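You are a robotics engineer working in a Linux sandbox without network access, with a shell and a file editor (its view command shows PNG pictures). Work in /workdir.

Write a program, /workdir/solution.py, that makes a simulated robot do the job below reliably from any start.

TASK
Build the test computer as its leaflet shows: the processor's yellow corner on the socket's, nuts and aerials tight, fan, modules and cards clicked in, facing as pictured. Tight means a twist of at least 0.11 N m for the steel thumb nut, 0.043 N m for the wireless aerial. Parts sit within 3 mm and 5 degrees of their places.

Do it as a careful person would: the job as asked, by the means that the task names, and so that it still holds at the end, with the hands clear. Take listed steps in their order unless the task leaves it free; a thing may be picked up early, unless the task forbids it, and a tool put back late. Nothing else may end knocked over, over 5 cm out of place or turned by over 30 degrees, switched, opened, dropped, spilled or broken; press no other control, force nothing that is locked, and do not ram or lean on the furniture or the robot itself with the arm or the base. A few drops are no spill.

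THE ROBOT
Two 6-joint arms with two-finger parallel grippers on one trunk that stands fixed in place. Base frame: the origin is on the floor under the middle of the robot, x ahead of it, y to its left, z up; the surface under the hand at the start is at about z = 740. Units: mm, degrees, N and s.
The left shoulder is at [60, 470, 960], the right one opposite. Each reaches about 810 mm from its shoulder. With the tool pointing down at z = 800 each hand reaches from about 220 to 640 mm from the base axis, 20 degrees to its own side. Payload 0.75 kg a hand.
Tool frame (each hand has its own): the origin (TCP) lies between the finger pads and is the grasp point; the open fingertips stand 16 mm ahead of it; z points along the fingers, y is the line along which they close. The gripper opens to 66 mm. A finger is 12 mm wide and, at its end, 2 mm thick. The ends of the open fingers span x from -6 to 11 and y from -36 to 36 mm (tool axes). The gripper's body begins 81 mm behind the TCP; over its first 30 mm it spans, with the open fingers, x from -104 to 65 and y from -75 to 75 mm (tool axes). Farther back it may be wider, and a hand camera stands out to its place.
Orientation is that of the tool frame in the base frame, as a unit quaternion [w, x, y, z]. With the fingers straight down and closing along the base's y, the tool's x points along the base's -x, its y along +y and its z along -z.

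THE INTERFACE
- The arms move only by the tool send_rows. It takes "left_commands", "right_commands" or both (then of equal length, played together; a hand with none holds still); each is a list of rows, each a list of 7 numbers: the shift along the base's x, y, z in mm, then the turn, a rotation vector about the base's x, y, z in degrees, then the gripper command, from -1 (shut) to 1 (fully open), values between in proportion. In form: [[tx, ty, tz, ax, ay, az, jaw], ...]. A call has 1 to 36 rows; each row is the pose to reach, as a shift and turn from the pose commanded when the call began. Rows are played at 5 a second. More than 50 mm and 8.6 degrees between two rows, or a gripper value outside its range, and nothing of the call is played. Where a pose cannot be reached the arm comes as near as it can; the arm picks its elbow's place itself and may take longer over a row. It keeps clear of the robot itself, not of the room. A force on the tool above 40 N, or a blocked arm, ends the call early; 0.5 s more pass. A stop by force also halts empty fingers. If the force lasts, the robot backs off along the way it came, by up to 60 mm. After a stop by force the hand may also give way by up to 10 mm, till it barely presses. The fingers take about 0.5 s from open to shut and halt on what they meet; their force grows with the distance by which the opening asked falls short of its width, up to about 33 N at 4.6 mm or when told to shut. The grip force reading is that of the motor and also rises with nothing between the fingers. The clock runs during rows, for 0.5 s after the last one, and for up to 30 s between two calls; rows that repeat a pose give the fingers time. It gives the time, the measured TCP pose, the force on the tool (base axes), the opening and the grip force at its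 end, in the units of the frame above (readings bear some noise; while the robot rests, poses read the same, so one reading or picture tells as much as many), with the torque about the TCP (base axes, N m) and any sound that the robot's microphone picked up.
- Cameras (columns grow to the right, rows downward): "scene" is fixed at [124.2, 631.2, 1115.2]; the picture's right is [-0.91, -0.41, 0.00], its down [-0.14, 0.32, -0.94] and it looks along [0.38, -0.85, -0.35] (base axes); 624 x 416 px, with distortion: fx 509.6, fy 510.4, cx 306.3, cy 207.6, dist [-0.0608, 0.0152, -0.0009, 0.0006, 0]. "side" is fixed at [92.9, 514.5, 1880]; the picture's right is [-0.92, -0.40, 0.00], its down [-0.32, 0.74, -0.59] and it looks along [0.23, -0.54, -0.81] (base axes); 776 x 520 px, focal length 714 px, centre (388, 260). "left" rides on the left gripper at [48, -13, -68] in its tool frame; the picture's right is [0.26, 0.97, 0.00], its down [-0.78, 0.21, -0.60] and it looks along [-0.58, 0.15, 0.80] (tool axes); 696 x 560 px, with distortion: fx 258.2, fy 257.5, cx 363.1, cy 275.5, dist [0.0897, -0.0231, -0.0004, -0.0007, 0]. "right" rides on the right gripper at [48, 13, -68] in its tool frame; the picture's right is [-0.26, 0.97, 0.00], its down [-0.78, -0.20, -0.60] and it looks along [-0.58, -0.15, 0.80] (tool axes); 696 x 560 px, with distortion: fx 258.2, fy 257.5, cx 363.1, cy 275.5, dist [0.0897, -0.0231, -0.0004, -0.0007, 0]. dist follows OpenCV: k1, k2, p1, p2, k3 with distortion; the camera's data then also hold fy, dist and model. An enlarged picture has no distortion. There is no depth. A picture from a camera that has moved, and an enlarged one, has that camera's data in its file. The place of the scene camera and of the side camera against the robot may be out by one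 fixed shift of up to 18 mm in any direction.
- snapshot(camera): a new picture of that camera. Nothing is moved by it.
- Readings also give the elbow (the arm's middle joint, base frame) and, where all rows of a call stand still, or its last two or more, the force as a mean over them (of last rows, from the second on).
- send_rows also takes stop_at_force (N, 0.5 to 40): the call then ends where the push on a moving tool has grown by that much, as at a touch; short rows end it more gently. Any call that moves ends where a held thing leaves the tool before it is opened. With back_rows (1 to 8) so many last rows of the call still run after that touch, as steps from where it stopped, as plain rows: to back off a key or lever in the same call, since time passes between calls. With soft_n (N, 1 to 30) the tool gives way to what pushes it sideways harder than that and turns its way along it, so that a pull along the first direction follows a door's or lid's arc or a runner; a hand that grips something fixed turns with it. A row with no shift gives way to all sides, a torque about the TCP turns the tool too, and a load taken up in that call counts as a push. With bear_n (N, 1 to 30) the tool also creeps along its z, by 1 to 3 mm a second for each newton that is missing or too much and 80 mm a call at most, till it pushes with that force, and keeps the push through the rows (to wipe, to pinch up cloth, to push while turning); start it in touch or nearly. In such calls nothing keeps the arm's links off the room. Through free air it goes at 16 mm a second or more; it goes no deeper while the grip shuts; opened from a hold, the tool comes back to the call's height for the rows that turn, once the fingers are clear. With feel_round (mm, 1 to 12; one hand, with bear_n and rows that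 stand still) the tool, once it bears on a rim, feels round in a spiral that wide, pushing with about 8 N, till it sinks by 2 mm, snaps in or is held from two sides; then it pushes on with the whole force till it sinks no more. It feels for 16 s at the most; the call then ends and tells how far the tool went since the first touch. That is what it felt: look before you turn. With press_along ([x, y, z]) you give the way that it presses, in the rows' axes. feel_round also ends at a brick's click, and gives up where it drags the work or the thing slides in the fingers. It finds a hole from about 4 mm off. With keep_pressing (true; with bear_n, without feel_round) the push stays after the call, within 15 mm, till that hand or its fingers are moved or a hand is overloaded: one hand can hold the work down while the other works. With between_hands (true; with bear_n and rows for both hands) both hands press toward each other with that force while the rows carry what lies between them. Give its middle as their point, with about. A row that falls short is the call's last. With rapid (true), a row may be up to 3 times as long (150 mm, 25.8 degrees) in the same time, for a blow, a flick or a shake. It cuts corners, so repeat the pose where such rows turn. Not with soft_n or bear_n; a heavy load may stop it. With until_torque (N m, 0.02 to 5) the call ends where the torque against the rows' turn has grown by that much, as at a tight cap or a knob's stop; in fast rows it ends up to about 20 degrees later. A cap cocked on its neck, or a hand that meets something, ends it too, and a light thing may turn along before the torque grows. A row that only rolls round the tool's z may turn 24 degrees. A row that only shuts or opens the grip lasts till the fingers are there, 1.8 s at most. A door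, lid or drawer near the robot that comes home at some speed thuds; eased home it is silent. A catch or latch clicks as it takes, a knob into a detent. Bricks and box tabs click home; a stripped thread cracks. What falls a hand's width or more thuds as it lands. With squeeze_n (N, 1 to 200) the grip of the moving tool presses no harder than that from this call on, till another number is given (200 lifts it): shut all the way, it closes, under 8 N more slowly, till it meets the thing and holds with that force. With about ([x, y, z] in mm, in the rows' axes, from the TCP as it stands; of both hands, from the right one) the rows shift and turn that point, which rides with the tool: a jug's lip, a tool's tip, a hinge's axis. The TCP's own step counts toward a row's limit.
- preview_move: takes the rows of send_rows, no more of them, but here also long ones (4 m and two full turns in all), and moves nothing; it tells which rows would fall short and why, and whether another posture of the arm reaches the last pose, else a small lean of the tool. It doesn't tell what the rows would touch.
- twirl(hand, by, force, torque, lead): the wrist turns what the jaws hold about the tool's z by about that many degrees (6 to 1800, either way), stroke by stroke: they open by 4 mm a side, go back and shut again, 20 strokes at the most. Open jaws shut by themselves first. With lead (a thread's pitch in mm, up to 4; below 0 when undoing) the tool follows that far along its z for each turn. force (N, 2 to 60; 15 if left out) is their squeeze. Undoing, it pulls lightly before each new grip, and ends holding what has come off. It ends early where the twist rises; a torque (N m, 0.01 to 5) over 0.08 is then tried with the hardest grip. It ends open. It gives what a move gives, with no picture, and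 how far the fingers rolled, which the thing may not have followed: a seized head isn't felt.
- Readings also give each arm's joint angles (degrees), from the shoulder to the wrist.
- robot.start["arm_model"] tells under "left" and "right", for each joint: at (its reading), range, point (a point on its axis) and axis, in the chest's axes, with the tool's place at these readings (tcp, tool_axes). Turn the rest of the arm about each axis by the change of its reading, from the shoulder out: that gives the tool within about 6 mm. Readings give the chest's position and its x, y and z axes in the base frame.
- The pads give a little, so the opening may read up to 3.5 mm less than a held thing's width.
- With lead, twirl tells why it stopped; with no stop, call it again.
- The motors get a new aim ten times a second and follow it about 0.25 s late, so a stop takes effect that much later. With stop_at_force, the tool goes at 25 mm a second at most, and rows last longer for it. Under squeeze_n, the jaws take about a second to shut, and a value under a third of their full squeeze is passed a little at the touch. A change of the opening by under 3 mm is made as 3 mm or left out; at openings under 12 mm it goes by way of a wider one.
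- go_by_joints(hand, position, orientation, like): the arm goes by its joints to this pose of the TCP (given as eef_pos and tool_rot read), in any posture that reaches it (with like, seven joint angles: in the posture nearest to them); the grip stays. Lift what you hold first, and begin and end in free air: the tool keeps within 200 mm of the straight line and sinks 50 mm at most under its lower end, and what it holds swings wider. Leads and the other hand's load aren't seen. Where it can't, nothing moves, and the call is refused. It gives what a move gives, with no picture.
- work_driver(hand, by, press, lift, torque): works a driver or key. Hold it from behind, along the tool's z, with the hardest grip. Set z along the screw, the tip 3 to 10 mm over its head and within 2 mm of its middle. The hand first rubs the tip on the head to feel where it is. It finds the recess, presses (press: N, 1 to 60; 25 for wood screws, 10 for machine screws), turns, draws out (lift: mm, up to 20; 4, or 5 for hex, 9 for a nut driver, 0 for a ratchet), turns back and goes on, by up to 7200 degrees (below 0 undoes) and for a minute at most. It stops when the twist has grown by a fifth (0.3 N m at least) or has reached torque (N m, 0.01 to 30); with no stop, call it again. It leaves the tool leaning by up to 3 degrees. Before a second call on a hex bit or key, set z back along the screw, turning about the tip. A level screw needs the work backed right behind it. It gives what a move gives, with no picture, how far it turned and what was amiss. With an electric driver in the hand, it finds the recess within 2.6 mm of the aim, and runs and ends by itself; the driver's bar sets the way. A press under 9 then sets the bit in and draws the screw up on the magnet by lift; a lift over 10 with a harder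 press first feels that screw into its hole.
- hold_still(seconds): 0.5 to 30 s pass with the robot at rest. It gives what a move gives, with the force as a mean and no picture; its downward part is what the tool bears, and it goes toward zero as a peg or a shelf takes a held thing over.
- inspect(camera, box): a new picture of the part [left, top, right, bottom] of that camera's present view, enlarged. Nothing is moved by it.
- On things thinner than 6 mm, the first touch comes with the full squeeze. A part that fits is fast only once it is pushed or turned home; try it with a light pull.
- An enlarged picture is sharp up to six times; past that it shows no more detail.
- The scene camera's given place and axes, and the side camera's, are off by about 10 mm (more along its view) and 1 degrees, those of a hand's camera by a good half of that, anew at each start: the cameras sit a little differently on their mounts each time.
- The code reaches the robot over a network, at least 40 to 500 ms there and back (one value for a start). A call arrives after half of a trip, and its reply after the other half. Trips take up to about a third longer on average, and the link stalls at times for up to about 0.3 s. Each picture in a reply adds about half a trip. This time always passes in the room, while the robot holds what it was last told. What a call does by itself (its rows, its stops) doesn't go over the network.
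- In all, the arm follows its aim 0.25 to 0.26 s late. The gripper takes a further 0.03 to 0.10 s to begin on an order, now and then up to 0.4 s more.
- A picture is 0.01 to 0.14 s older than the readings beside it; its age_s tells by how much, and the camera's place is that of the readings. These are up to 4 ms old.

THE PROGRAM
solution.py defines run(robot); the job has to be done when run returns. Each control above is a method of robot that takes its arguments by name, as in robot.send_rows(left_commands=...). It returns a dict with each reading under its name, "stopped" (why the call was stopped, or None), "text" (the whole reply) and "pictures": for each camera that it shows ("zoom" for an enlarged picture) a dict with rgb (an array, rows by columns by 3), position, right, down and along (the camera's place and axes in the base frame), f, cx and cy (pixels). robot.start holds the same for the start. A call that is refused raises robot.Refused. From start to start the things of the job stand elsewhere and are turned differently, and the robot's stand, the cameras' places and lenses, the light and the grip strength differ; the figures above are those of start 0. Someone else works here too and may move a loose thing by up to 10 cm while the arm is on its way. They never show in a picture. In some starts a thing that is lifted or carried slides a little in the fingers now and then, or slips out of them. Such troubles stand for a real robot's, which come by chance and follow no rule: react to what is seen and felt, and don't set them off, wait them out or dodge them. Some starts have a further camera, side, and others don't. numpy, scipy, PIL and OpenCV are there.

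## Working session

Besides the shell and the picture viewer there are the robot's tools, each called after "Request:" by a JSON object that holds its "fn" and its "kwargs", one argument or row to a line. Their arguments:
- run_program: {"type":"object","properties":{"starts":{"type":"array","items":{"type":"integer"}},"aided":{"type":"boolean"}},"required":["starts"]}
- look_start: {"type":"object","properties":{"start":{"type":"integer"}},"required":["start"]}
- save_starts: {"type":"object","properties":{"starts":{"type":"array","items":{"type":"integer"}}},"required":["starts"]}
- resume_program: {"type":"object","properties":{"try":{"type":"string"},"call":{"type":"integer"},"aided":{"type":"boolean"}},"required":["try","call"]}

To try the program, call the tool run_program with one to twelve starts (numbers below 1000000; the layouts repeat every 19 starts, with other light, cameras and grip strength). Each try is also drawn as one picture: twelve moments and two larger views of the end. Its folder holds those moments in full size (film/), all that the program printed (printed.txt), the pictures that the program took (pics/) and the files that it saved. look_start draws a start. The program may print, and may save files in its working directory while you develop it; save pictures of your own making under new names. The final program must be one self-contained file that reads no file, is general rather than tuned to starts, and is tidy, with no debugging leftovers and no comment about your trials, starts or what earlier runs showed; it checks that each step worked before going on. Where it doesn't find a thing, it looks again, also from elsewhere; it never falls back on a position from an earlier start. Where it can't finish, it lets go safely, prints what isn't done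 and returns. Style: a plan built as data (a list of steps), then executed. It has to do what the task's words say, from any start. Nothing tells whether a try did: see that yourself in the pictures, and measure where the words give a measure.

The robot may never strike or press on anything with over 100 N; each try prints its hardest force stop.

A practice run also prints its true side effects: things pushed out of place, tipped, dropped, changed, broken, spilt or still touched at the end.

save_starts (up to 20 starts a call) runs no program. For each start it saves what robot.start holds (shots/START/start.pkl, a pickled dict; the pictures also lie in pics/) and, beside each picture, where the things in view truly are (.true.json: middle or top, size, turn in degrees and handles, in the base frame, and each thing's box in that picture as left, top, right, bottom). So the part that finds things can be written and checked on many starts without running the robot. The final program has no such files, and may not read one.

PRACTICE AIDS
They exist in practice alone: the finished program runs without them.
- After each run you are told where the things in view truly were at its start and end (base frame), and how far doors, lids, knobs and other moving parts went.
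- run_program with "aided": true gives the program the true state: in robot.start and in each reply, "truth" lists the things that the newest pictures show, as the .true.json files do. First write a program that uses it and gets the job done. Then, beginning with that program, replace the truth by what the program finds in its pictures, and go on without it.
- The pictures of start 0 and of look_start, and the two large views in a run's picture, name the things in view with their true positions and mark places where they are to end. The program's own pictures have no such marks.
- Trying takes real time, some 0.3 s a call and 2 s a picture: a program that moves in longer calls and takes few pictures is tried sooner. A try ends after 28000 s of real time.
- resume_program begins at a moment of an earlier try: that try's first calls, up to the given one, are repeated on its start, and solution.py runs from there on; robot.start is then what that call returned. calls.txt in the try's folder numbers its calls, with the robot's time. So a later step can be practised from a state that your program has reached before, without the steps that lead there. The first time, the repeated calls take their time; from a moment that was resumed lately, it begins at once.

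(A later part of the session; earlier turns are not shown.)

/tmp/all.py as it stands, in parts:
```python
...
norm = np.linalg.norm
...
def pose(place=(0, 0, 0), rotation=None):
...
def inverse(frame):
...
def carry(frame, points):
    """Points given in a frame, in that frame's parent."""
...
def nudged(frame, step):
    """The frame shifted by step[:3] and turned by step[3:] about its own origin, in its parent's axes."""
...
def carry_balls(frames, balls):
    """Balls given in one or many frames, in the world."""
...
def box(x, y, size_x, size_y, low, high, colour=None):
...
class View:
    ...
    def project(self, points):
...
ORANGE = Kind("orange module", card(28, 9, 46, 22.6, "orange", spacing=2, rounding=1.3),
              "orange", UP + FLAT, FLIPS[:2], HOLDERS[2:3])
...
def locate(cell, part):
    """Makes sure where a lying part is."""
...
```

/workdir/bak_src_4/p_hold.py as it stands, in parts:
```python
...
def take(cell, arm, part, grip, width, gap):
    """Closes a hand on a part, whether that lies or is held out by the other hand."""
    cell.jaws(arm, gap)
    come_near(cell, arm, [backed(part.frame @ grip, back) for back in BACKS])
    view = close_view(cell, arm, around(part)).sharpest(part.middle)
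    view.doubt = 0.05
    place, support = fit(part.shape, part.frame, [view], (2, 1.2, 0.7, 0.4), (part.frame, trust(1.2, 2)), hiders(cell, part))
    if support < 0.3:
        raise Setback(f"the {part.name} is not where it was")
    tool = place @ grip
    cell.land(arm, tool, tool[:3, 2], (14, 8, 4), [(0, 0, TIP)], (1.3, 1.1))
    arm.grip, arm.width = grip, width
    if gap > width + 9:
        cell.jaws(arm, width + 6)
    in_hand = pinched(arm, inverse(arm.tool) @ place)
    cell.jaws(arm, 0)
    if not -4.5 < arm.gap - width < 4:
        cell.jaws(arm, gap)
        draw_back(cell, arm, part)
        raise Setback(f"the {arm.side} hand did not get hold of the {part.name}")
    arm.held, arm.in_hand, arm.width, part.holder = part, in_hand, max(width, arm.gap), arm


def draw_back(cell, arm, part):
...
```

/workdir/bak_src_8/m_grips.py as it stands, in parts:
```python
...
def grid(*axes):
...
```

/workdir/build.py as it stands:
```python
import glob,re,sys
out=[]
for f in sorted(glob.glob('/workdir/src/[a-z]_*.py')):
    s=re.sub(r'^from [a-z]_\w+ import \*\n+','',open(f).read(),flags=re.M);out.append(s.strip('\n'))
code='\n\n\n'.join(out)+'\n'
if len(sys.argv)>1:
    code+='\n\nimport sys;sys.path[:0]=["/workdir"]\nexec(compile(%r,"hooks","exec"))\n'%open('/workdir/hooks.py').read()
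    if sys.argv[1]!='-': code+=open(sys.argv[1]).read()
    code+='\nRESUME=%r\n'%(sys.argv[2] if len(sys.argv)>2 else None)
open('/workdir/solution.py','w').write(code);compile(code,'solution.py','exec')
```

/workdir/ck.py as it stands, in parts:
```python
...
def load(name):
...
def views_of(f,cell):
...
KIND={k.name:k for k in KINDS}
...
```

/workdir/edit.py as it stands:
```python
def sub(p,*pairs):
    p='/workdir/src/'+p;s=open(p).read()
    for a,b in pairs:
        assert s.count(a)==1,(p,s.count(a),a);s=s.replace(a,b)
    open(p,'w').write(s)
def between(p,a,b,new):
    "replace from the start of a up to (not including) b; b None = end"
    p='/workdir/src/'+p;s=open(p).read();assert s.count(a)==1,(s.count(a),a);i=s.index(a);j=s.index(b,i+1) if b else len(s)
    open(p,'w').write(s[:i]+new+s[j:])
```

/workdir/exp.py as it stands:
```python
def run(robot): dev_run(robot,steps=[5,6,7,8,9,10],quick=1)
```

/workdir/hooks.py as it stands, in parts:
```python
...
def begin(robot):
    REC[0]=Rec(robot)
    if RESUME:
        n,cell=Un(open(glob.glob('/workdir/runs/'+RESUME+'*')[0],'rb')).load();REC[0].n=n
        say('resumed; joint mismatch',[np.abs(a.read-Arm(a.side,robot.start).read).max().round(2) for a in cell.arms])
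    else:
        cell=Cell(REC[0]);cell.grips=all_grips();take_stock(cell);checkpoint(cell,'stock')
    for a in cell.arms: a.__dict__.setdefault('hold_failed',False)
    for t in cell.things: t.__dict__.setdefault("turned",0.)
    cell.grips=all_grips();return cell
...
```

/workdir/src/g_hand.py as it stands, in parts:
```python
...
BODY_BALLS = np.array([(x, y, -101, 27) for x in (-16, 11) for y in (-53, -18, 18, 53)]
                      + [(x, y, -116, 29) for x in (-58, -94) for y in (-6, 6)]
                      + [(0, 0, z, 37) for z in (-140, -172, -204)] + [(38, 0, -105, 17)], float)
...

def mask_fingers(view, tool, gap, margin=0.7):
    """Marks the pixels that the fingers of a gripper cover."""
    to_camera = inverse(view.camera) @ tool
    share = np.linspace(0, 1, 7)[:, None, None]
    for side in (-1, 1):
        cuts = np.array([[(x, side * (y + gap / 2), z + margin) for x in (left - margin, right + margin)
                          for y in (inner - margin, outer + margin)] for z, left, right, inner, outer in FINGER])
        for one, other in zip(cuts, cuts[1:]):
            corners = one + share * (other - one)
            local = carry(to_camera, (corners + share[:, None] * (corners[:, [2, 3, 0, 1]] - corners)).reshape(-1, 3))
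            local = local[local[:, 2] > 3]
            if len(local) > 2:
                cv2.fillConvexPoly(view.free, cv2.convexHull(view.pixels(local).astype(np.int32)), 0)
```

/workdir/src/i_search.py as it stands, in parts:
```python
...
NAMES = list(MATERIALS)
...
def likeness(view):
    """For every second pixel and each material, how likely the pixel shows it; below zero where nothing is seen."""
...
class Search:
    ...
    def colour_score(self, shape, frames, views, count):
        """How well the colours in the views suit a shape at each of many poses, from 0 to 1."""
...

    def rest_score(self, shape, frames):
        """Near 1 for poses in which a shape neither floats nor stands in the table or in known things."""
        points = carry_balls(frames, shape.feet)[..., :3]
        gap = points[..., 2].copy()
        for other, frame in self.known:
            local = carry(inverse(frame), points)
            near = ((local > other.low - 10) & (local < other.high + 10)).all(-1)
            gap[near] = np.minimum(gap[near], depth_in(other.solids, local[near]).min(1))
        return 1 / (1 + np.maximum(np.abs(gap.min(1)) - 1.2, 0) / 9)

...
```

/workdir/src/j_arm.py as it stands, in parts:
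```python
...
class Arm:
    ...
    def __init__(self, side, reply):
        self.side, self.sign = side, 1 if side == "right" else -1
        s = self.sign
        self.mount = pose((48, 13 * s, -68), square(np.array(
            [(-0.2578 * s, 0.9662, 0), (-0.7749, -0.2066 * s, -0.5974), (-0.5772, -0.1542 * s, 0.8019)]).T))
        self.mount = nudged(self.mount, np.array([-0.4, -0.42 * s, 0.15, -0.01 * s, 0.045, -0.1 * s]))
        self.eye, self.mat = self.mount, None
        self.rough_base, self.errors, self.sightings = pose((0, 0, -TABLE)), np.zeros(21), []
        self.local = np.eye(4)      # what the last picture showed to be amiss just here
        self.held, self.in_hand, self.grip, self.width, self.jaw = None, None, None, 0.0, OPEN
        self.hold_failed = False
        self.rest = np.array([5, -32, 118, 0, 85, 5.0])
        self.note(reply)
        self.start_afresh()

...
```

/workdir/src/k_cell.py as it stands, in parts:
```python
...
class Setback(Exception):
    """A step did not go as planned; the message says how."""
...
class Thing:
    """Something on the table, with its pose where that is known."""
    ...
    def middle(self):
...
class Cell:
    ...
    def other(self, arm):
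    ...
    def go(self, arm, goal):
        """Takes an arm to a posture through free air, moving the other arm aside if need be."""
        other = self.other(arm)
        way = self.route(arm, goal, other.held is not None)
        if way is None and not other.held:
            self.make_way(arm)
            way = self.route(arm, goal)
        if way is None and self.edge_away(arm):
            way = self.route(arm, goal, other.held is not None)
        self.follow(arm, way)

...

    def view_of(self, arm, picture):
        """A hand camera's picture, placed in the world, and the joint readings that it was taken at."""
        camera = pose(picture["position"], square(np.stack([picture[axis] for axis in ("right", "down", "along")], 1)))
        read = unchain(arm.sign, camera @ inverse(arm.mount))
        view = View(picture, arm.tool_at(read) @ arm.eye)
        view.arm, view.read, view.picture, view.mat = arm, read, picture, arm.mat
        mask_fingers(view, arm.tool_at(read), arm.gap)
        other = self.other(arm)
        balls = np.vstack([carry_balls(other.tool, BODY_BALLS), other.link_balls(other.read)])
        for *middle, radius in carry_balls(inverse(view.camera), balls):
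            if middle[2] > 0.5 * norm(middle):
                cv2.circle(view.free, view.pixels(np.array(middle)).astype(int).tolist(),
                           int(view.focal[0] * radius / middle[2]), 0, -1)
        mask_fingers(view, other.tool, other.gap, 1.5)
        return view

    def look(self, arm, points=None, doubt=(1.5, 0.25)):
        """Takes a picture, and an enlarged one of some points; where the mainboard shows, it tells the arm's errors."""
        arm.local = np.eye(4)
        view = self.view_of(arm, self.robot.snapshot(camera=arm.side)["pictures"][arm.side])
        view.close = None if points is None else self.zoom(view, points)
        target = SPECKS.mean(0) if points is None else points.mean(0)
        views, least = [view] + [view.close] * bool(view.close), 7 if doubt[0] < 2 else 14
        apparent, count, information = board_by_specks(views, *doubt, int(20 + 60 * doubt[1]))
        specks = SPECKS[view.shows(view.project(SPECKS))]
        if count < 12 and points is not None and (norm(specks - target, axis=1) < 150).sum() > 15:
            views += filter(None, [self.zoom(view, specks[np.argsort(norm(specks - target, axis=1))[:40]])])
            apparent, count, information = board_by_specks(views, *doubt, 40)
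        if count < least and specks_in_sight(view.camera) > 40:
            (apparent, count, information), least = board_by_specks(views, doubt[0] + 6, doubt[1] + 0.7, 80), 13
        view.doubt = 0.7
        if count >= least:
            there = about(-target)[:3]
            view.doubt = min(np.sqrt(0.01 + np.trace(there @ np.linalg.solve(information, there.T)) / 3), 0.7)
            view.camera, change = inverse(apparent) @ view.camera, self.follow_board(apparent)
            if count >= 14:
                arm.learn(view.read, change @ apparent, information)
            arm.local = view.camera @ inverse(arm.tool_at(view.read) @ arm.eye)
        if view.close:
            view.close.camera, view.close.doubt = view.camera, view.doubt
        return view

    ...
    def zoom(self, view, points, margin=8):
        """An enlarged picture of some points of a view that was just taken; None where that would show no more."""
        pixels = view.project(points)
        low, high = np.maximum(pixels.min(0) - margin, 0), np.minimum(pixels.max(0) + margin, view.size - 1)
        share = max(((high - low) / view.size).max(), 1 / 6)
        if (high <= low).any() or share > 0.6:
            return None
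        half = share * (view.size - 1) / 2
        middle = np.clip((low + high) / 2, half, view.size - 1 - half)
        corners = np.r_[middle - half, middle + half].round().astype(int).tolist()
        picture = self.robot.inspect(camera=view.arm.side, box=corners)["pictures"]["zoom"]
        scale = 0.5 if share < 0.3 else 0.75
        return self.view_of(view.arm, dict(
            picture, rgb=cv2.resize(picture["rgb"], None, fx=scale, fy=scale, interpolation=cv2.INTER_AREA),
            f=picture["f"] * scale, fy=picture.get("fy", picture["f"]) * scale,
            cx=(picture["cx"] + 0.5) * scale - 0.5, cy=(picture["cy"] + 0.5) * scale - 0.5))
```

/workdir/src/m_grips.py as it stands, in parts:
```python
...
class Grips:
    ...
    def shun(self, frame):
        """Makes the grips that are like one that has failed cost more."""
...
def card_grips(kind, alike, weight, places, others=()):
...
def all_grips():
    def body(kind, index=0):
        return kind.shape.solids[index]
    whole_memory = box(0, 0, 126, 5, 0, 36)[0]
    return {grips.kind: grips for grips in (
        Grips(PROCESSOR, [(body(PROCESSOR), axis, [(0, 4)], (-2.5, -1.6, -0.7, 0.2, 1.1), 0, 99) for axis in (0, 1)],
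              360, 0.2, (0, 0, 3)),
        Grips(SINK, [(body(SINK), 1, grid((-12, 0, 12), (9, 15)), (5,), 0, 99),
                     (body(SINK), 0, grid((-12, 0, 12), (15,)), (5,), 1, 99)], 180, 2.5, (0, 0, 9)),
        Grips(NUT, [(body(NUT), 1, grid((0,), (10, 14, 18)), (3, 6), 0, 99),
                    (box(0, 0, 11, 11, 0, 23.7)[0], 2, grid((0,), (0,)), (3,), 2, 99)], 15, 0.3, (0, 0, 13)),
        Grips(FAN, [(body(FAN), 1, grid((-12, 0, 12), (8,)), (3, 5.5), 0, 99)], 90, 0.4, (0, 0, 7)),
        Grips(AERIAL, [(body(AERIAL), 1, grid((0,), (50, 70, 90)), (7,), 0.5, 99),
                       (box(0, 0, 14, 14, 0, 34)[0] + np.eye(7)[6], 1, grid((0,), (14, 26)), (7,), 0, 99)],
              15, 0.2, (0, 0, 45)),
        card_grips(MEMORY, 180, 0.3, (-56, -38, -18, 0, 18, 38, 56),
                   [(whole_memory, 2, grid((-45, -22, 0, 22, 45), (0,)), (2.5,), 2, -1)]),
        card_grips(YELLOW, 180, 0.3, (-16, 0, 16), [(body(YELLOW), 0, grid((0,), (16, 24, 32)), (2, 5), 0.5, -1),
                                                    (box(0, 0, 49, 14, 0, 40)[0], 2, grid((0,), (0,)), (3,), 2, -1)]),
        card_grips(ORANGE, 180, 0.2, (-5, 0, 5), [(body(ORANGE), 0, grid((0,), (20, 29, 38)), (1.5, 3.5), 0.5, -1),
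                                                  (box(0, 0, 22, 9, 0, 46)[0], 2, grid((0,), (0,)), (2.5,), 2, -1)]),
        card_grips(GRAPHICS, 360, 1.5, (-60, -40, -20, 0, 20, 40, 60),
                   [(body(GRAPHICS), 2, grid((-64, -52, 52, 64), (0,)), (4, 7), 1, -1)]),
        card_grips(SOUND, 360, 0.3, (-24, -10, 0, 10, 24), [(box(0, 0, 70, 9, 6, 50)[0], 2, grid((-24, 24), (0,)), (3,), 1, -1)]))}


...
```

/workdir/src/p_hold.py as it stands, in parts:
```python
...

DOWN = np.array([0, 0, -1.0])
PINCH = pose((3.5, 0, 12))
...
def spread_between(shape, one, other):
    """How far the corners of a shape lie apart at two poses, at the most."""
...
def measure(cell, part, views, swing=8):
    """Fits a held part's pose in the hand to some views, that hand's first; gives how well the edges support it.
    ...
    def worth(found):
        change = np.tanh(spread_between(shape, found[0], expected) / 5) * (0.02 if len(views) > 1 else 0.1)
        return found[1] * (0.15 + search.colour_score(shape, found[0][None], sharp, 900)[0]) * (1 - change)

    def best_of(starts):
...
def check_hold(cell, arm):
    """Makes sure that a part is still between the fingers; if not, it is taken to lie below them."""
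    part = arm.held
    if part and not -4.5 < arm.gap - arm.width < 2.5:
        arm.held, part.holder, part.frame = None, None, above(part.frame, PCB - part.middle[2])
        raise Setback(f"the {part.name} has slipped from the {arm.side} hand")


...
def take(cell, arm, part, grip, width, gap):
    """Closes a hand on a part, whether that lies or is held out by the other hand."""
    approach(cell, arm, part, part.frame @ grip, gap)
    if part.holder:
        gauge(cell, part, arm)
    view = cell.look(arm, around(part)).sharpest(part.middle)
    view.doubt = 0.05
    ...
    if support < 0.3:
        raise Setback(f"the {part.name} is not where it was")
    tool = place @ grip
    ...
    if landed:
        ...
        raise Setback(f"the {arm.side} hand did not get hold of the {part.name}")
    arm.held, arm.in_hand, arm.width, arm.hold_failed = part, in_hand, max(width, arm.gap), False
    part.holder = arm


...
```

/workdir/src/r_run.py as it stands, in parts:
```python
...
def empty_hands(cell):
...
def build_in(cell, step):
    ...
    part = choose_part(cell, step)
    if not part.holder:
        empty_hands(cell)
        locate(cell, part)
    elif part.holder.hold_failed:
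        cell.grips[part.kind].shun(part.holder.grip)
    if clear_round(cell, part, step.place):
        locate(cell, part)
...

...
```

View /tmp/a.png

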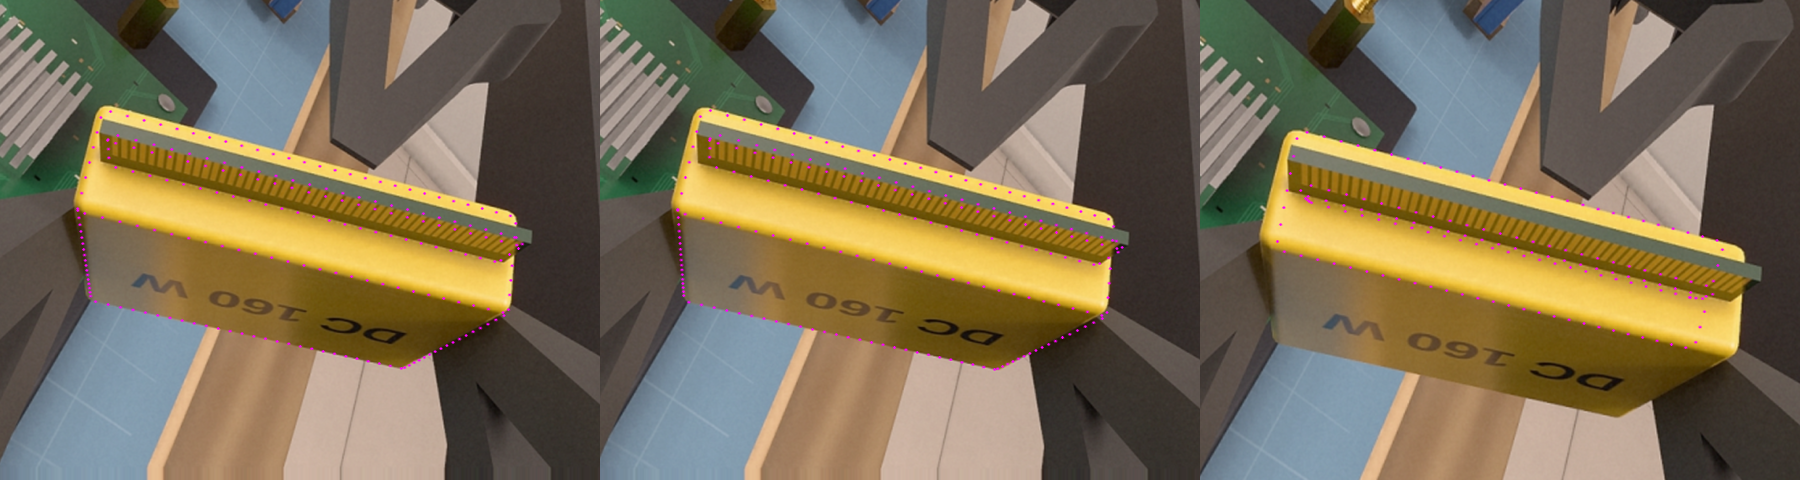

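```bash
cd /workdir && sed -n 135,235p src/i_search.py; sed -n 60,159p src/b_shape.py; cat src/f_parts.py
```

```text
        return 1 / (1 + np.maximum(np.abs(gap.min(1)) - 1.2, 0) / 9)

    def score(self, shape, frames, views, count=70):
        sharp = [view.sharpest(carry(frames[0], shape.middle)) for view in views]
        return (self.colour_score(shape, frames, views, count) * (0.1 + self.edge_score(shape, frames, sharp, count))
                * self.rest_score(shape, frames))

    def spots(self, kind, count):
        """The places where a kind's colour shows most."""
        votes, weights = 0, 0.3
        for view in self.views:
            values, seen = self.materials(view, self.cells[view], NAMES.index(kind.colour))
            votes, weights = votes + seen * self.nearness[view] * values, weights + seen * self.nearness[view]
        votes = cv2.GaussianBlur((votes / weights).astype(np.float32), (0, 0), 0.7 if kind.round else 1.3)
        spots, least = [], 0.3 * votes.max()
        while len(spots) < count and votes.max() > least:
            spots.append(self.grid[np.unravel_index(votes.argmax(), votes.shape)])
            votes[norm(self.grid[..., :2] - spots[-1][:2], axis=-1) < 18 + 0.15 * kind.shape.radius] = 0
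        return spots

    def improve(self, shape, frame, views, spread, rounds):
        """Draws poses about one, again and again about the best of them; gives the last score and pose."""
        back, random = pose(-shape.middle), np.random.default_rng(0)
        frame, spread = frame @ inverse(back), np.array(spread, float)
        for _ in range(rounds):
            steps = random.normal(size=(70, 6)) * spread
            tried = np.tile(frame, (len(steps), 1, 1))
            tried[:, :3, 3] += steps[:, :3]
            tried[:, :3, :3] = Rotation.from_rotvec(steps[:, 3:], degrees=True).as_matrix() @ frame[:3, :3]
            worth = self.score(shape, tried @ back, views)
            best = steps[np.argsort(-worth)[:8]]
            frame, spread = nudged(frame, best.mean(0)), 0.4 * spread + 0.6 * best.std(0)
        return self.score(shape, (frame @ back)[None], views, 400)[0], frame @ back

    def guesses(self, kind, spot):
        """For each way that a part may rest, the pose about a spot that suits the colours best, with its score."""
        shape, views = kind.shape, nearest_views(self.views, spot, 4)
        for up in kind.rests if views else []:
            on_end = up in UP and kind.round
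            turns = [rz(yaw) @ turn(90 * np.cross(up, UP[0])) for yaw in ([0] if on_end else range(0, 360, 12))]
            height, reach = np.abs(up) @ (shape.high - shape.middle), 2 if on_end else 0.2 * shape.radius
            levels = (PCB + 1, SLOT_TOP + 2, 19) if (np.abs(spot[:2]) < (120, 145)).all() else (1, MAT + 1)
            frames = np.array([pose((spot[0] + x, spot[1] + y, level + height), rotation) @ pose(-shape.middle)
                               for rotation in turns for level in levels for x, y in ((0, 0), *(reach * CORNERS))])
            scores = self.colour_score(shape, frames, views, 60)
            yield scores.max(), (frames[scores.argmax()], views, (reach, reach, 5, 0, 0, 8))

    def weigh(self, kind, frame, spreads):
        """Fits a part's edges from a pose on; gives how sure the result is, and its pose."""
        shape = kind.shape
        views = nearest_views(self.views, carry(frame, shape.middle), 5)
        others = [(other.solids, place) for other, place in self.known
                  if norm(carry(place, other.middle) - frame[:3, 3]) < other.radius + shape.radius + 40]
        sharp = [view.sharpest(carry(frame, shape.middle)) for view in views]
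        frame, support = fit(shape, frame, sharp, spreads, (frame, trust(4, 6)), others)
        colours = self.colour_score(shape, frame[None], views, 600)[0] * (1 if len(views) > 1 else 0.4)
        return support * colours ** 0.7 * self.rest_score(shape, frame[None])[0] ** 2, frame

    def tumbled(self, shape, frame, count):
        """The best of many poses near one that are turned in any way."""
        middle = carry(frame, shape.middle)
        frames = np.tile(pose(middle), (7000, 1, 1))
        frames[1:, :3, 3] += np.random.default_rng(0).normal(size=(len(frames) - 1, 3)) * 2.8
        frames[:, :3, :3] = Rotation.random(len(frames), random_state=1).as_matrix()
        frames = frames @ pose(-shape.middle)
        return list(frames[np.argsort(-self.score(shape, frames, nearest_views(self.views, middle, 3), 45))[:count]])

    def settled(self, shape, frame):
        """Some poses near one, level or less tipped, and higher or lower, from which a fit may do better."""
        middle = carry(frame, shape.middle)
        axis = max(np.vstack([frame[:3, :3].T, -frame[:3, :3].T]), key=lambda axis: axis[2])
        tip = unit(np.cross(axis, UP[0])) * np.degrees(np.arccos(min(axis[2], 1)))
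        views = nearest_views(self.views, middle, 3)
        starts = [pose(middle + [0, 0, rise], turn(share * tip) @ frame[:3, :3]) @ pose(-shape.middle)
                  for share, rise in ((1, -3), (1, 0), (1, 3), (0.5, 0))]
        return [self.improve(shape, start, views, (2, 2, 1, 0, 0, 3), 3)[1] for start in starts if views]

    def find(self, kind, hints=()):
        """How sure the likeliest pose of a part of some kind is, and that pose."""
        def best(found, count):
            return [one for _, one in sorted(found, key=lambda one: -one[0])[:count]]
        shape = kind.shape
        guesses = [guess for spot in self.spots(kind, 8) for guess in self.guesses(kind, spot)]
        level = [self.improve(shape, *guess, 5) for guess in best(guesses, 9)]
        level += [(1, hint) for hint in hints]
        leaning = [self.improve(shape, frame, nearest_views(self.views, carry(frame, shape.middle), 4),
                                (5, 5, 4, 14, 14, 7), 7) for frame in best(level, 4)]
        fitted = [self.weigh(kind, frame, (2.5, 1.5, 1, 0.7)) for frame in best(level, 2) + best(leaning, 3)]
        fitted += [self.weigh(kind, frame, (1, 0.7)) for frame in [*kind.holders, *hints]]
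        fitted += [self.weigh(kind, frame, (1.5, 1, 0.7)) for start in best(fitted, 1) for frame in self.settled(shape, start)]
        if shape.radius < 20:
            for _ in range(2):
                fitted += [self.weigh(kind, frame, (2, 1.2, 0.7)) for start in best(fitted, 1)
                           for frame in self.tumbled(shape, start, 14)]
        return max((self.weigh(kind, frame @ twin, (1.5, 1, 0.7, 0.5)) for frame in best(fitted, 1) for twin in kind.twins),
                   key=lambda found: found[0], default=(0, None))
    return (np.maximum(enter.max(2), 0) < np.minimum(leave.min(2), 1)).any(1)


class Shape:
    """Boxes and upright rods with flat marks on them, sampled along their edges and over their faces."""

    def __init__(self, solids, marks=(), spacing=2.5, rounding=0.0):
        self.solids = np.array([solid for solid, _ in solids])
        self.spacing, self.rounding = spacing, rounding
        self.low = (self.solids[:, :3] - self.solids[:, 3:6]).min(0)
        self.high = (self.solids[:, :3] + self.solids[:, 3:6]).max(0)
        self.middle, self.radius = (self.low + self.high) / 2, norm(self.high - self.low) / 2
        self.corners = np.array(list(itertools.product(*zip(self.low, self.high))))
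        edges, faces, self.flanks = [], [], []
        for solid, colour in solids:
            (self._add_rod if solid[6] else self._add_box)(solid, colour, edges, faces)
        self.points = np.vstack([face[0] for face in faces])
        self.normals = np.vstack([np.broadcast_to(face[1], face[0].shape) for face in faces])
        self.colours = np.concatenate([[face[2] or ""] * len(face[0]) for face in faces]).astype("U8")
        for corners, normal, colour in marks:
            self._add_mark(corners, normal, colour, edges)
        outside = depth_in(self.solids, self.points + 0.3 * self.normals).min(1) > 0
        self.points, self.normals, self.colours = self.points[outside], self.normals[outside], self.colours[outside]
        self.edges = np.vstack(edges)
        self.skin = np.vstack([self.points, self.edges[:, 0]])
        cells = np.unique((self.skin // 7).astype(int), axis=0, return_index=True)[1]
        self.balls = np.c_[self.skin[cells], np.full(len(cells), 4.5)]
        body = self.edges[depth_in(self.solids[[colour != "gold" for _, colour in solids]], self.edges[:, 0]).min(1) < 1, 0]
        middles = np.vstack([solid[:3] + side * np.diag(solid[3:6]) for solid, colour in solids for side in (-1, 1)
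                             if colour != "gold"])
        self.feet = np.insert(np.vstack([body[pick_some(60, len(body))], middles]), 3, 0, axis=1)

    def _line(self, start, end, one, other):
        """Rows of point, direction and the normals of the two faces that meet there."""
        length = norm(end - start)
        count = max(1, round(length / self.spacing), min(4, int(length / 1.7)))
        points = start + np.outer((np.arange(count) + 0.5) / count, end - start)
        return np.stack(np.broadcast_arrays(points, unit(end - start), one, other), 1)

    def _spread(self, half):
        count = max(1, int(round(half / self.spacing)))
        return ((np.arange(count) + 0.5) / count * 2 - 1) * half

    def _add_box(self, solid, colour, edges, faces):
        middle, half = solid[:3], solid[3:6]
        for axis in range(3):
            along, one, other = np.roll(np.eye(3), -axis, 0)
            for a, b in itertools.product((-1, 1), repeat=2):
                corner = middle + (a * one + b * other) * half
                edges.append(self._line(corner - along * half, corner + along * half, a * one, b * other))
            grid = np.array([u * one + v * other for u in self._spread(half @ one) for v in self._spread(half @ other)])
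            faces += [(middle + side * along * half + grid, side * along, colour) for side in (-1, 1)]

    def _add_rod(self, solid, colour, edges, faces):
        middle, up = solid[:3], np.array([0, 0, 1.0])
        out = np.insert(unit(ring(0, 0, 2 * solid[3])), 2, 0, axis=1)
        for side, radius in ((-1, solid[6]), (1, solid[3])):
            end = middle + side * up * solid[5]
            edges.append(np.stack(np.broadcast_arrays(end + out * radius, np.cross(up, out), out, side * up), 1))
            faces.append((end + out[::3] * radius * 0.7, side * up, colour))
        levels = self._spread(solid[5])
        radii = np.interp(levels, (-solid[5], solid[5]), solid[[6, 3]])
        faces += [(middle + level * up + out[::2] * radius, out[::2], colour) for level, radius in zip(levels, radii)]
        self.flanks.append((np.stack(np.broadcast_arrays(middle + levels[:, None] * up, up, up, up), 1), radii))

    def _add_mark(self, corners, normal, colour, edges):
        edges += [self._line(a, b, normal, normal) for a, b in zip(corners, np.roll(corners, -1, 0))]
        inward = np.cross(normal, np.roll(corners, -1, 0) - corners)
        inward *= np.sign((corners.mean(0) - corners[0]) @ inward[0])
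        on_face = np.abs((self.points - corners[0]) @ normal) < 0.8
        within = (((self.points[:, None] - corners) * unit(inward)).sum(2) > -1).all(1)
        keep = ~(on_face & within)
        inner = corners.mean(0) + np.concatenate([(corners - corners.mean(0))[::1 + len(corners) // 8] * share
                                                  for share in (0.3, 0.6)])
        self.points = np.vstack([self.points[keep], inner])
        self.normals = np.vstack([self.normals[keep], np.broadcast_to(normal, inner.shape)])
        self.colours = np.concatenate([self.colours[keep], [colour or ""] * len(inner)])

    def outline(self, eye):
        """Points and directions of the edges that an eye sees, and which of them lie on the silhouette."""
        edges = [self.edges]
        for line, radii in self.flanks:
            toward = (eye - line[0, 0]) * [1, 1, 0]
            share = radii[0] / max(norm(toward), radii[0] + 1e-3)
            for side in (-1, 1):
                out = unit(toward) * share + side * np.cross([0, 0, 1], unit(toward)) * np.sqrt(1 - share ** 2)
                edges.append(np.stack(np.broadcast_arrays(line[:, 0] + np.outer(radii, out), line[:, 1],
                                                          unit(toward), -unit(toward)), 1))
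        points, along, one, other = np.vstack(edges).transpose(1, 0, 2)
        ray = unit(eye - points)
        facing = np.stack([(one * ray).sum(1), (other * ray).sum(1)])
        rim = facing.min(0) < 0.02
        seen = facing.max(0) > 0.03
        seen[seen] = ~hides(self.solids, eye, points[seen])
        if self.rounding:
            out = unit(np.cross(along, ray))
            out *= np.sign((out * (one + other)).sum(1, keepdims=True))
            corner = np.abs((one * other).sum(1, keepdims=True)) < 0.5
            points = points + corner * self.rounding * (np.where(rim[:, None], out, unit(one + other)) - one - other)
        return points[seen], along[seen], rim[seen]
from e_board import *


# ---------------------------------------------------------------- the parts
# A part's frame lies at the middle of its underside, with z up as it is built in and x along its length.

TAB = 6.0
UP, FLAT = [(0, 0, 1)], [(0, 1, 0), (0, -1, 0)]
FLIPS = [turn(axis) for axis in np.vstack([np.zeros(3), 180 * np.eye(3)])]
QUARTERS = [rz(angle) for angle in (0, 90, 180, 270)]


class Kind:
    """A kind of part: its shape and main colour, which axes may point up at rest, and the turns that look alike."""

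    def __init__(self, name, shape, colour, rests, twins, holders=()):
        self.name, self.shape, self.colour, self.rests = name, shape, colour, rests
        self.round = bool(shape.solids[0, 6])
        size = shape.high - shape.low
        self.stands = [up for up in rests if self.round or np.abs(up) @ size < 1.6 * size.min()][:2]
        middle = pose(shape.middle if self.round else shape.solids[0, :3])
        self.twins = [middle @ pose(rotation=twin) @ inverse(middle) for twin in twins]
        self.holders = [pose((x, y, 21 - TAB), rz(0 if length > width else -90)) for x, y, length, width in holders]


def card(length, thickness, height, tab, colour, marks=(), **options):
    solids = [box(0, 0, length, thickness, TAB, height, colour), box(0, 0, tab, 1.6, 0, TAB, "gold")]
    return Shape(solids, marks, **options)


CORNERS = np.array(list(itertools.product((-1, 1), repeat=2)))
PROCESSOR = Kind("processor", Shape(
    [box(0, 0, 36, 36, 2, 6, "white"), box(0, 0, 40, 40, 0, 2, "green")],
    [patch(2, 6, [(-17.3, 17.3), (-5.3, 17.3), (-17.3, 5.3)], "yellow")]), "white", UP, QUARTERS)
SINK = Kind("heat sink", Shape(
    [box(0, 0, 54, 54, 0, 23.2, "copper"), box(0, 0, 139.6, 17.2, 0.9, 3.2, "steel")]
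    + [rod(x, y, 3.8, 23.2, 29.6, "dark") for x, y in 20 * CORNERS],
    [patch(2, 3.2, ring(x, 0, 6.55)) for x in (-60, 60)], spacing=3), "copper", UP + FLAT, QUARTERS[:2])
NUT = Kind("thumb nut", Shape(
    [rod(0, 0, 15.5, 3.85, 23.7, "steel"), rod(0, 0, 10.7, 0, 3.85, "steel")],
    [patch(2, 23.7, ring(0, 0, 5.7), "dark"), patch(2, 0, ring(0, 0, 6.9), side=-1)], spacing=1.5), "steel", UP + FLAT, FLIPS[:2])
FAN = Kind("fan", Shape(
    [box(0, 0, 52, 52, 0, 15, "white")],
    [patch(2, 15, ring(0, 0, 46.8), "dark")] + [patch(2, 15, ring(x, y, 4.7)) for x, y in 20 * CORNERS]),
    "dark", UP, FLIPS[:1])
MEMORY = Kind("memory stick", card(
    133, 7, 36, 126, "red", [patch(1, 3.5 * side, [(-26.4, 35.4), (-18.5, 24), (18.5, 24), (26.4, 35.4)], side=side)
                             for side in (-1, 1)], spacing=3, rounding=0.6), "red", UP + FLAT, FLIPS[:2], HOLDERS[:2])
YELLOW = Kind("yellow module", card(54, 14, 40, 49.5, "yellow", spacing=2, rounding=1.2),
              "yellow", UP + FLAT, FLIPS[:2], HOLDERS[3:4])
ORANGE = Kind("orange module", card(28, 9, 46, 22.6, "orange", spacing=2, rounding=1.3),
              "orange", UP + FLAT, FLIPS[:2], HOLDERS[2:3])
GRAPHICS = Kind("graphics card", card(
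    150, 18, 64, 85, "dark", [patch(1, -9, ring(x, 35, 48.2), side=-1) for x in (-33, 33)]
    + [patch(2, 64, oblong(0, 0, 105, 6.4), "lime")], spacing=3.5, rounding=0.4), "dark", UP + FLAT, FLIPS, HOLDERS[4:5])
SOUND = Kind("sound card", card(
    70, 9, 50, 22.6, "blue", [patch(2, 50, ring(x, -1, 6.1), colour) for x, colour in ((-15, "lime"), (0, None), (15, "white"))],
    rounding=0.5), "blue", UP + FLAT, FLIPS, HOLDERS[5:])
AERIAL = Kind("aerial", Shape(
    [rod(0, 0, 9.4, 40, 98, "dark", 11.4), rod(0, 0, 14, 0, 24, "dark"), rod(0, 0, 14, 24, 27), rod(0, 0, 14, 27, 34.4, "dark"),
     rod(0, 0, 11.4, 34.4, 40, "dark", 14), rod(0, 0, 6, 98, 102, "dark", 9.4)], spacing=2.5), "dark", UP + FLAT, FLIPS[:2])
KINDS = [YELLOW, MEMORY, MEMORY, SOUND, SINK, ORANGE, GRAPHICS, FAN, PROCESSOR, AERIAL, AERIAL, NUT, NUT]
```

```bash
cd /workdir && cat > /tmp/e2.py <<'EOF'
from edit import *
sub('i_search.py',('''    def rest_score(self, shape, frames):''','''    def spill(self, kind, frame):
        """How much of a part's colour shows just outside of its outline at a pose."""
        values = [[0.0]]
        for view in self.views:
            outside = np.ones(self.veils[view].shape, np.uint8)
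            cv2.fillConvexPoly(outside, cv2.convexHull((view.project(carry(frame, kind.shape.skin)) / 2).astype(np.int32)), 0)
            away = cv2.distanceTransform(outside, cv2.DIST_L2, 3) * 2 * norm(view.camera[:3, 3] - frame[:3, 3]) / view.focal[0]
            values.append(likeness(view)[(away > 0.8) & (away < 3.5), NAMES.index(kind.colour)])
        return np.maximum(np.concatenate(values), 0).mean()

    def rest_score(self, shape, frames):'''))
sub('p_hold.py',('''        return found[1] * (0.15 + search.colour_score(shape, found[0][None], sharp, 900)[0]) * (1 - change)
''','''        colours = search.colour_score(shape, found[0][None], sharp, 900)[0] * (1 - SPILL[0] * search.spill(part.kind, found[0]))
        return found[1] * (0.15 + colours) * (1 - change)
'''),('''DOWN = np.array''','''SPILL = [1.0]
DOWN = np.array'''),
('''    """Makes sure that a part is still between the fingers; if not, it is taken to lie below them."""
    part = arm.held
    if part and not -4.5 < arm.gap - arm.width < 2.5:
''','''    """Makes sure that a part is still between the fingers as it was taken; one that is gone is taken to lie below them."""
    part = arm.held
    if part and not -4.5 < arm.gap - arm.width < 2.5:
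        if arm.gap > 2:
            arm.width, arm.askew = arm.gap + 1, True
            raise Setback(f"the {part.name} has gone askew in the {arm.side} hand")
'''),
('''    arm.held, arm.in_hand, arm.width, arm.hold_failed = part, in_hand, max(width, arm.gap), False
    part.holder = arm
''','''    arm.held, arm.in_hand, arm.width, part.holder = part, in_hand, max(width, arm.gap), arm
    arm.hold_failed = arm.askew = False
'''))
sub('j_arm.py',('        self.hold_failed = False\n','        self.hold_failed = self.askew = False\n'))
sub('r_run.py',('''    if not part.holder:
        empty_hands(cell)
        locate(cell, part)
    elif part.holder.hold_failed:
        cell.grips[part.kind].shun(part.holder.grip)
''','''    if part.holder and (part.holder.hold_failed or part.holder.askew):
        cell.grips[part.kind].shun(part.holder.grip)
    if not part.holder or part.holder.askew:
        empty_hands(cell)
        locate(cell, part)
'''))
sub('g_hand.py',('''def mask_fingers(view, tool, gap, margin=0.7):
    """Marks the pixels that the fingers of a gripper cover."""''','''def mask_fingers(view, tool, gap, margin=0.7, depth=np.inf):
    """Marks the pixels that the fingers of a gripper cover, as far as they are nearer than a depth."""'''),
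('local = local[local[:, 2] > 3]','local = local[(local[:, 2] > 3) & (norm(local, axis=1) < depth)]'))
sub('k_cell.py',('''    def view_of(self, arm, picture):
        """A hand camera's picture, placed in the world, and the joint readings that it was taken at."""''',
'''    def view_of(self, arm, picture, points=None):
        """A hand camera's picture, placed in the world; the other arm is masked out where it is ahead of some points."""'''),
('''        other = self.other(arm)
        balls = np.vstack([carry_balls(other.tool, BODY_BALLS)''','''        other, depth = self.other(arm), np.inf if points is None else norm(points - view.camera[:3, 3], axis=1).max()
        balls = np.vstack([carry_balls(other.tool, BODY_BALLS)'''),
('            if middle[2] > 0.5 * norm(middle):','            if middle[2] > 0.5 * norm(middle) and norm(middle) - radius < depth:'),
('other.tool, other.gap, 1.5)','other.tool, other.gap, 1.5, depth)'),
('self.robot.snapshot(camera=arm.side)["pictures"][arm.side])\n        view.close','self.robot.snapshot(camera=arm.side)["pictures"][arm.side], points)\n        view.close'),
('''cy=(picture["cy"] + 0.5) * scale - 0.5))''','''cy=(picture["cy"] + 0.5) * scale - 0.5), points)'''))
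sub('m_grips.py',('grid((0,), (0,)), (3,), 2, -1)]),\n        card_grips(ORANGE','grid((0,), (0,)), (4.5,), 3, -1)]),\n        card_grips(ORANGE'),
('(box(0, 0, 22, 9, 0, 46)[0], 2, grid((0,), (0,)), (2.5,), 2, -1)','(box(0, 0, 22, 9, 0, 46)[0], 2, grid((0,), (0,)), (3,), 3, -1)'))
EOF
./py /tmp/e2.py; sed -i "s/a.__dict__.setdefault('hold_failed',False)/(a.__dict__.setdefault('hold_failed',False),a.__dict__.setdefault('askew',False))/" ck.py hooks.py
cat > tm2.py <<'EOF'
"measure with and without the spill term on saved pictures"
from ck import *
import ck,time
part_no=int(sys.argv[1]);rng=np.random.default_rng(1);res={}
files=sorted(glob.glob('runs/04[013]_*/dbg/*_hand.pkl'));rng.shuffle(files);cell=load('043_start53/ck_')
files=['runs/043_start53/dbg/0579_hand.pkl']*(part_no==0)+files[part_no::2]
t0=time.time()
for f in files:
    if time.time()-t0>500: break
    vs,d=views_of(f[5:-4],cell);kind=KIND[d['kind']]
    def run(in_hand,sp):
        SPILL[0]=sp
        class A: pass
        a=A();a.local=np.eye(4);a.tool=d['tool'];a.grip=d['grip'];a.in_hand=in_hand
        part=Thing(kind.name,kind.shape,d['tool']@in_hand,kind);part.holder=a;vs[0].arm=a;ck.hiders=lambda c,p:d['others']
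        s=measure(cell,part,vs);return s,a.in_hand
    (s0,r0),(s1,r1)=run(d['in_hand'],0),run(d['in_hand'],1)
    sb=lambda a,b:spread_between(kind.shape,a,b)
    slid=PINCH@nudged(np.eye(4),rng.normal(size=6)*[3,0,4,0,6,0])@inverse(PINCH)@r1
    e=[sb(run(slid,sp)[1],r1) for sp in (0,1)]
    print(f[5:-9],d['kind'][:8],len(vs),f'{s0:.2f} {s1:.2f} ch {sb(r0,d["in_hand"]):.1f} {sb(r1,d["in_hand"]):.1f} diff {sb(r0,r1):.1f} rec {e[0]:.1f} {e[1]:.1f}',flush=True)
EOF
(./py tm2.py 0 > /tmp/m0.txt 2>&1 & ./py tm2.py 1 > /tmp/m1.txt 2>&1; wait); cat /tmp/m0.txt /tmp/m1.txt | awk '{n++; if($(NF-3)>1.5||$(NF-1)>2.5||$NF>2.5)print} END{print n}'
```

```text
043_start53/dbg/0579 yellow m 1 0.57 0.59 ch 20.0 1.1 diff 20.6 rec 0.8 0.8
040_start13/dbg/1074 aerial 1 0.58 0.58 ch 1.2 1.2 diff 0.0 rec 9.2 9.2
040_start4/dbg/0449 memory s 1 0.49 0.49 ch 4.3 4.3 diff 0.0 rec 7.7 7.7
041_start53/dbg/1437 yellow m 2 0.69 0.69 ch 2.0 2.0 diff 0.0 rec 4.7 4.7
041_start42/dbg/1436 graphics 1 0.62 0.62 ch 2.1 2.1 diff 0.0 rec 4.4 4.4
040_start13/dbg/1165 aerial 2 0.34 0.34 ch 3.6 3.6 diff 0.0 rec 21.3 21.3
040_start4/dbg/0712 orange m 1 0.79 0.79 ch 0.8 0.8 diff 0.0 rec 2.7 2.7
041_start53/dbg/1529 yellow m 1 0.73 0.73 ch 2.0 2.0 diff 0.0 rec 4.0 4.0
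041_start53/dbg/1271 yellow m 1 0.65 0.65 ch 6.5 6.5 diff 0.0 rec 7.8 7.8
040_start4/dbg/1072 aerial 2 0.52 0.52 ch 0.8 0.8 diff 0.0 rec 16.9 16.9
040_start13/dbg/0380 aerial 1 0.62 0.62 ch 2.9 2.9 diff 0.0 rec 14.3 10.9
041_start42/dbg/1422 graphics 2 0.62 0.62 ch 0.6 0.6 diff 0.0 rec 2.7 2.7
040_start4/dbg/0873 graphics 1 0.71 0.66 ch 3.1 2.3 diff 1.8 rec 1.7 1.7
040_start4/dbg/0497 memory s 2 0.32 0.32 ch 4.3 4.3 diff 0.0 rec 14.9 14.9
041_start53/dbg/1745 aerial 1 0.56 0.56 ch 1.8 1.8 diff 0.0 rec 3.0 3.0
041_start42/dbg/0504 memory s 1 0.51 0.51 ch 7.2 7.2 diff 0.0 rec 10.6 10.6
043_start53/dbg/0579 yellow m 1 0.57 0.59 ch 20.0 1.1 diff 20.6 rec 0.6 0.6
040_start13/dbg/0562 memory s 1 0.51 0.51 ch 3.8 3.8 diff 0.0 rec 4.8 4.8
041_start42/dbg/0685 memory s 1 0.64 0.64 ch 0.8 0.7 diff 0.1 rec 3.7 3.7
043_start53/dbg/0594 yellow m 2 0.49 0.49 ch 0.3 0.3 diff 0.0 rec 15.0 15.0
040_start4/dbg/0160 heat sin 2 0.51 0.48 ch 1.0 2.2 diff 1.6 rec 0.1 0.1
041_start42/dbg/0780 memory s 1 0.64 0.64 ch 12.3 12.3 diff 0.0 rec 9.1 9.1
040_start4/dbg/0544 memory s 2 0.52 0.52 ch 1.2 1.2 diff 0.0 rec 7.9 7.9
181
```

```bash
cd /workdir && ./py - <<'EOF'
from edit import *
sub('p_hold.py',('SPILL = [1.0]\n',''),('(1 - SPILL[0] * search.spill','(1 - search.spill'))
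EOF
echo 'def run(robot): dev_run(robot,quick=1)' > exp.py; ./py build.py exp.py; grep -c SPILL solution.py
```

```text
0
```

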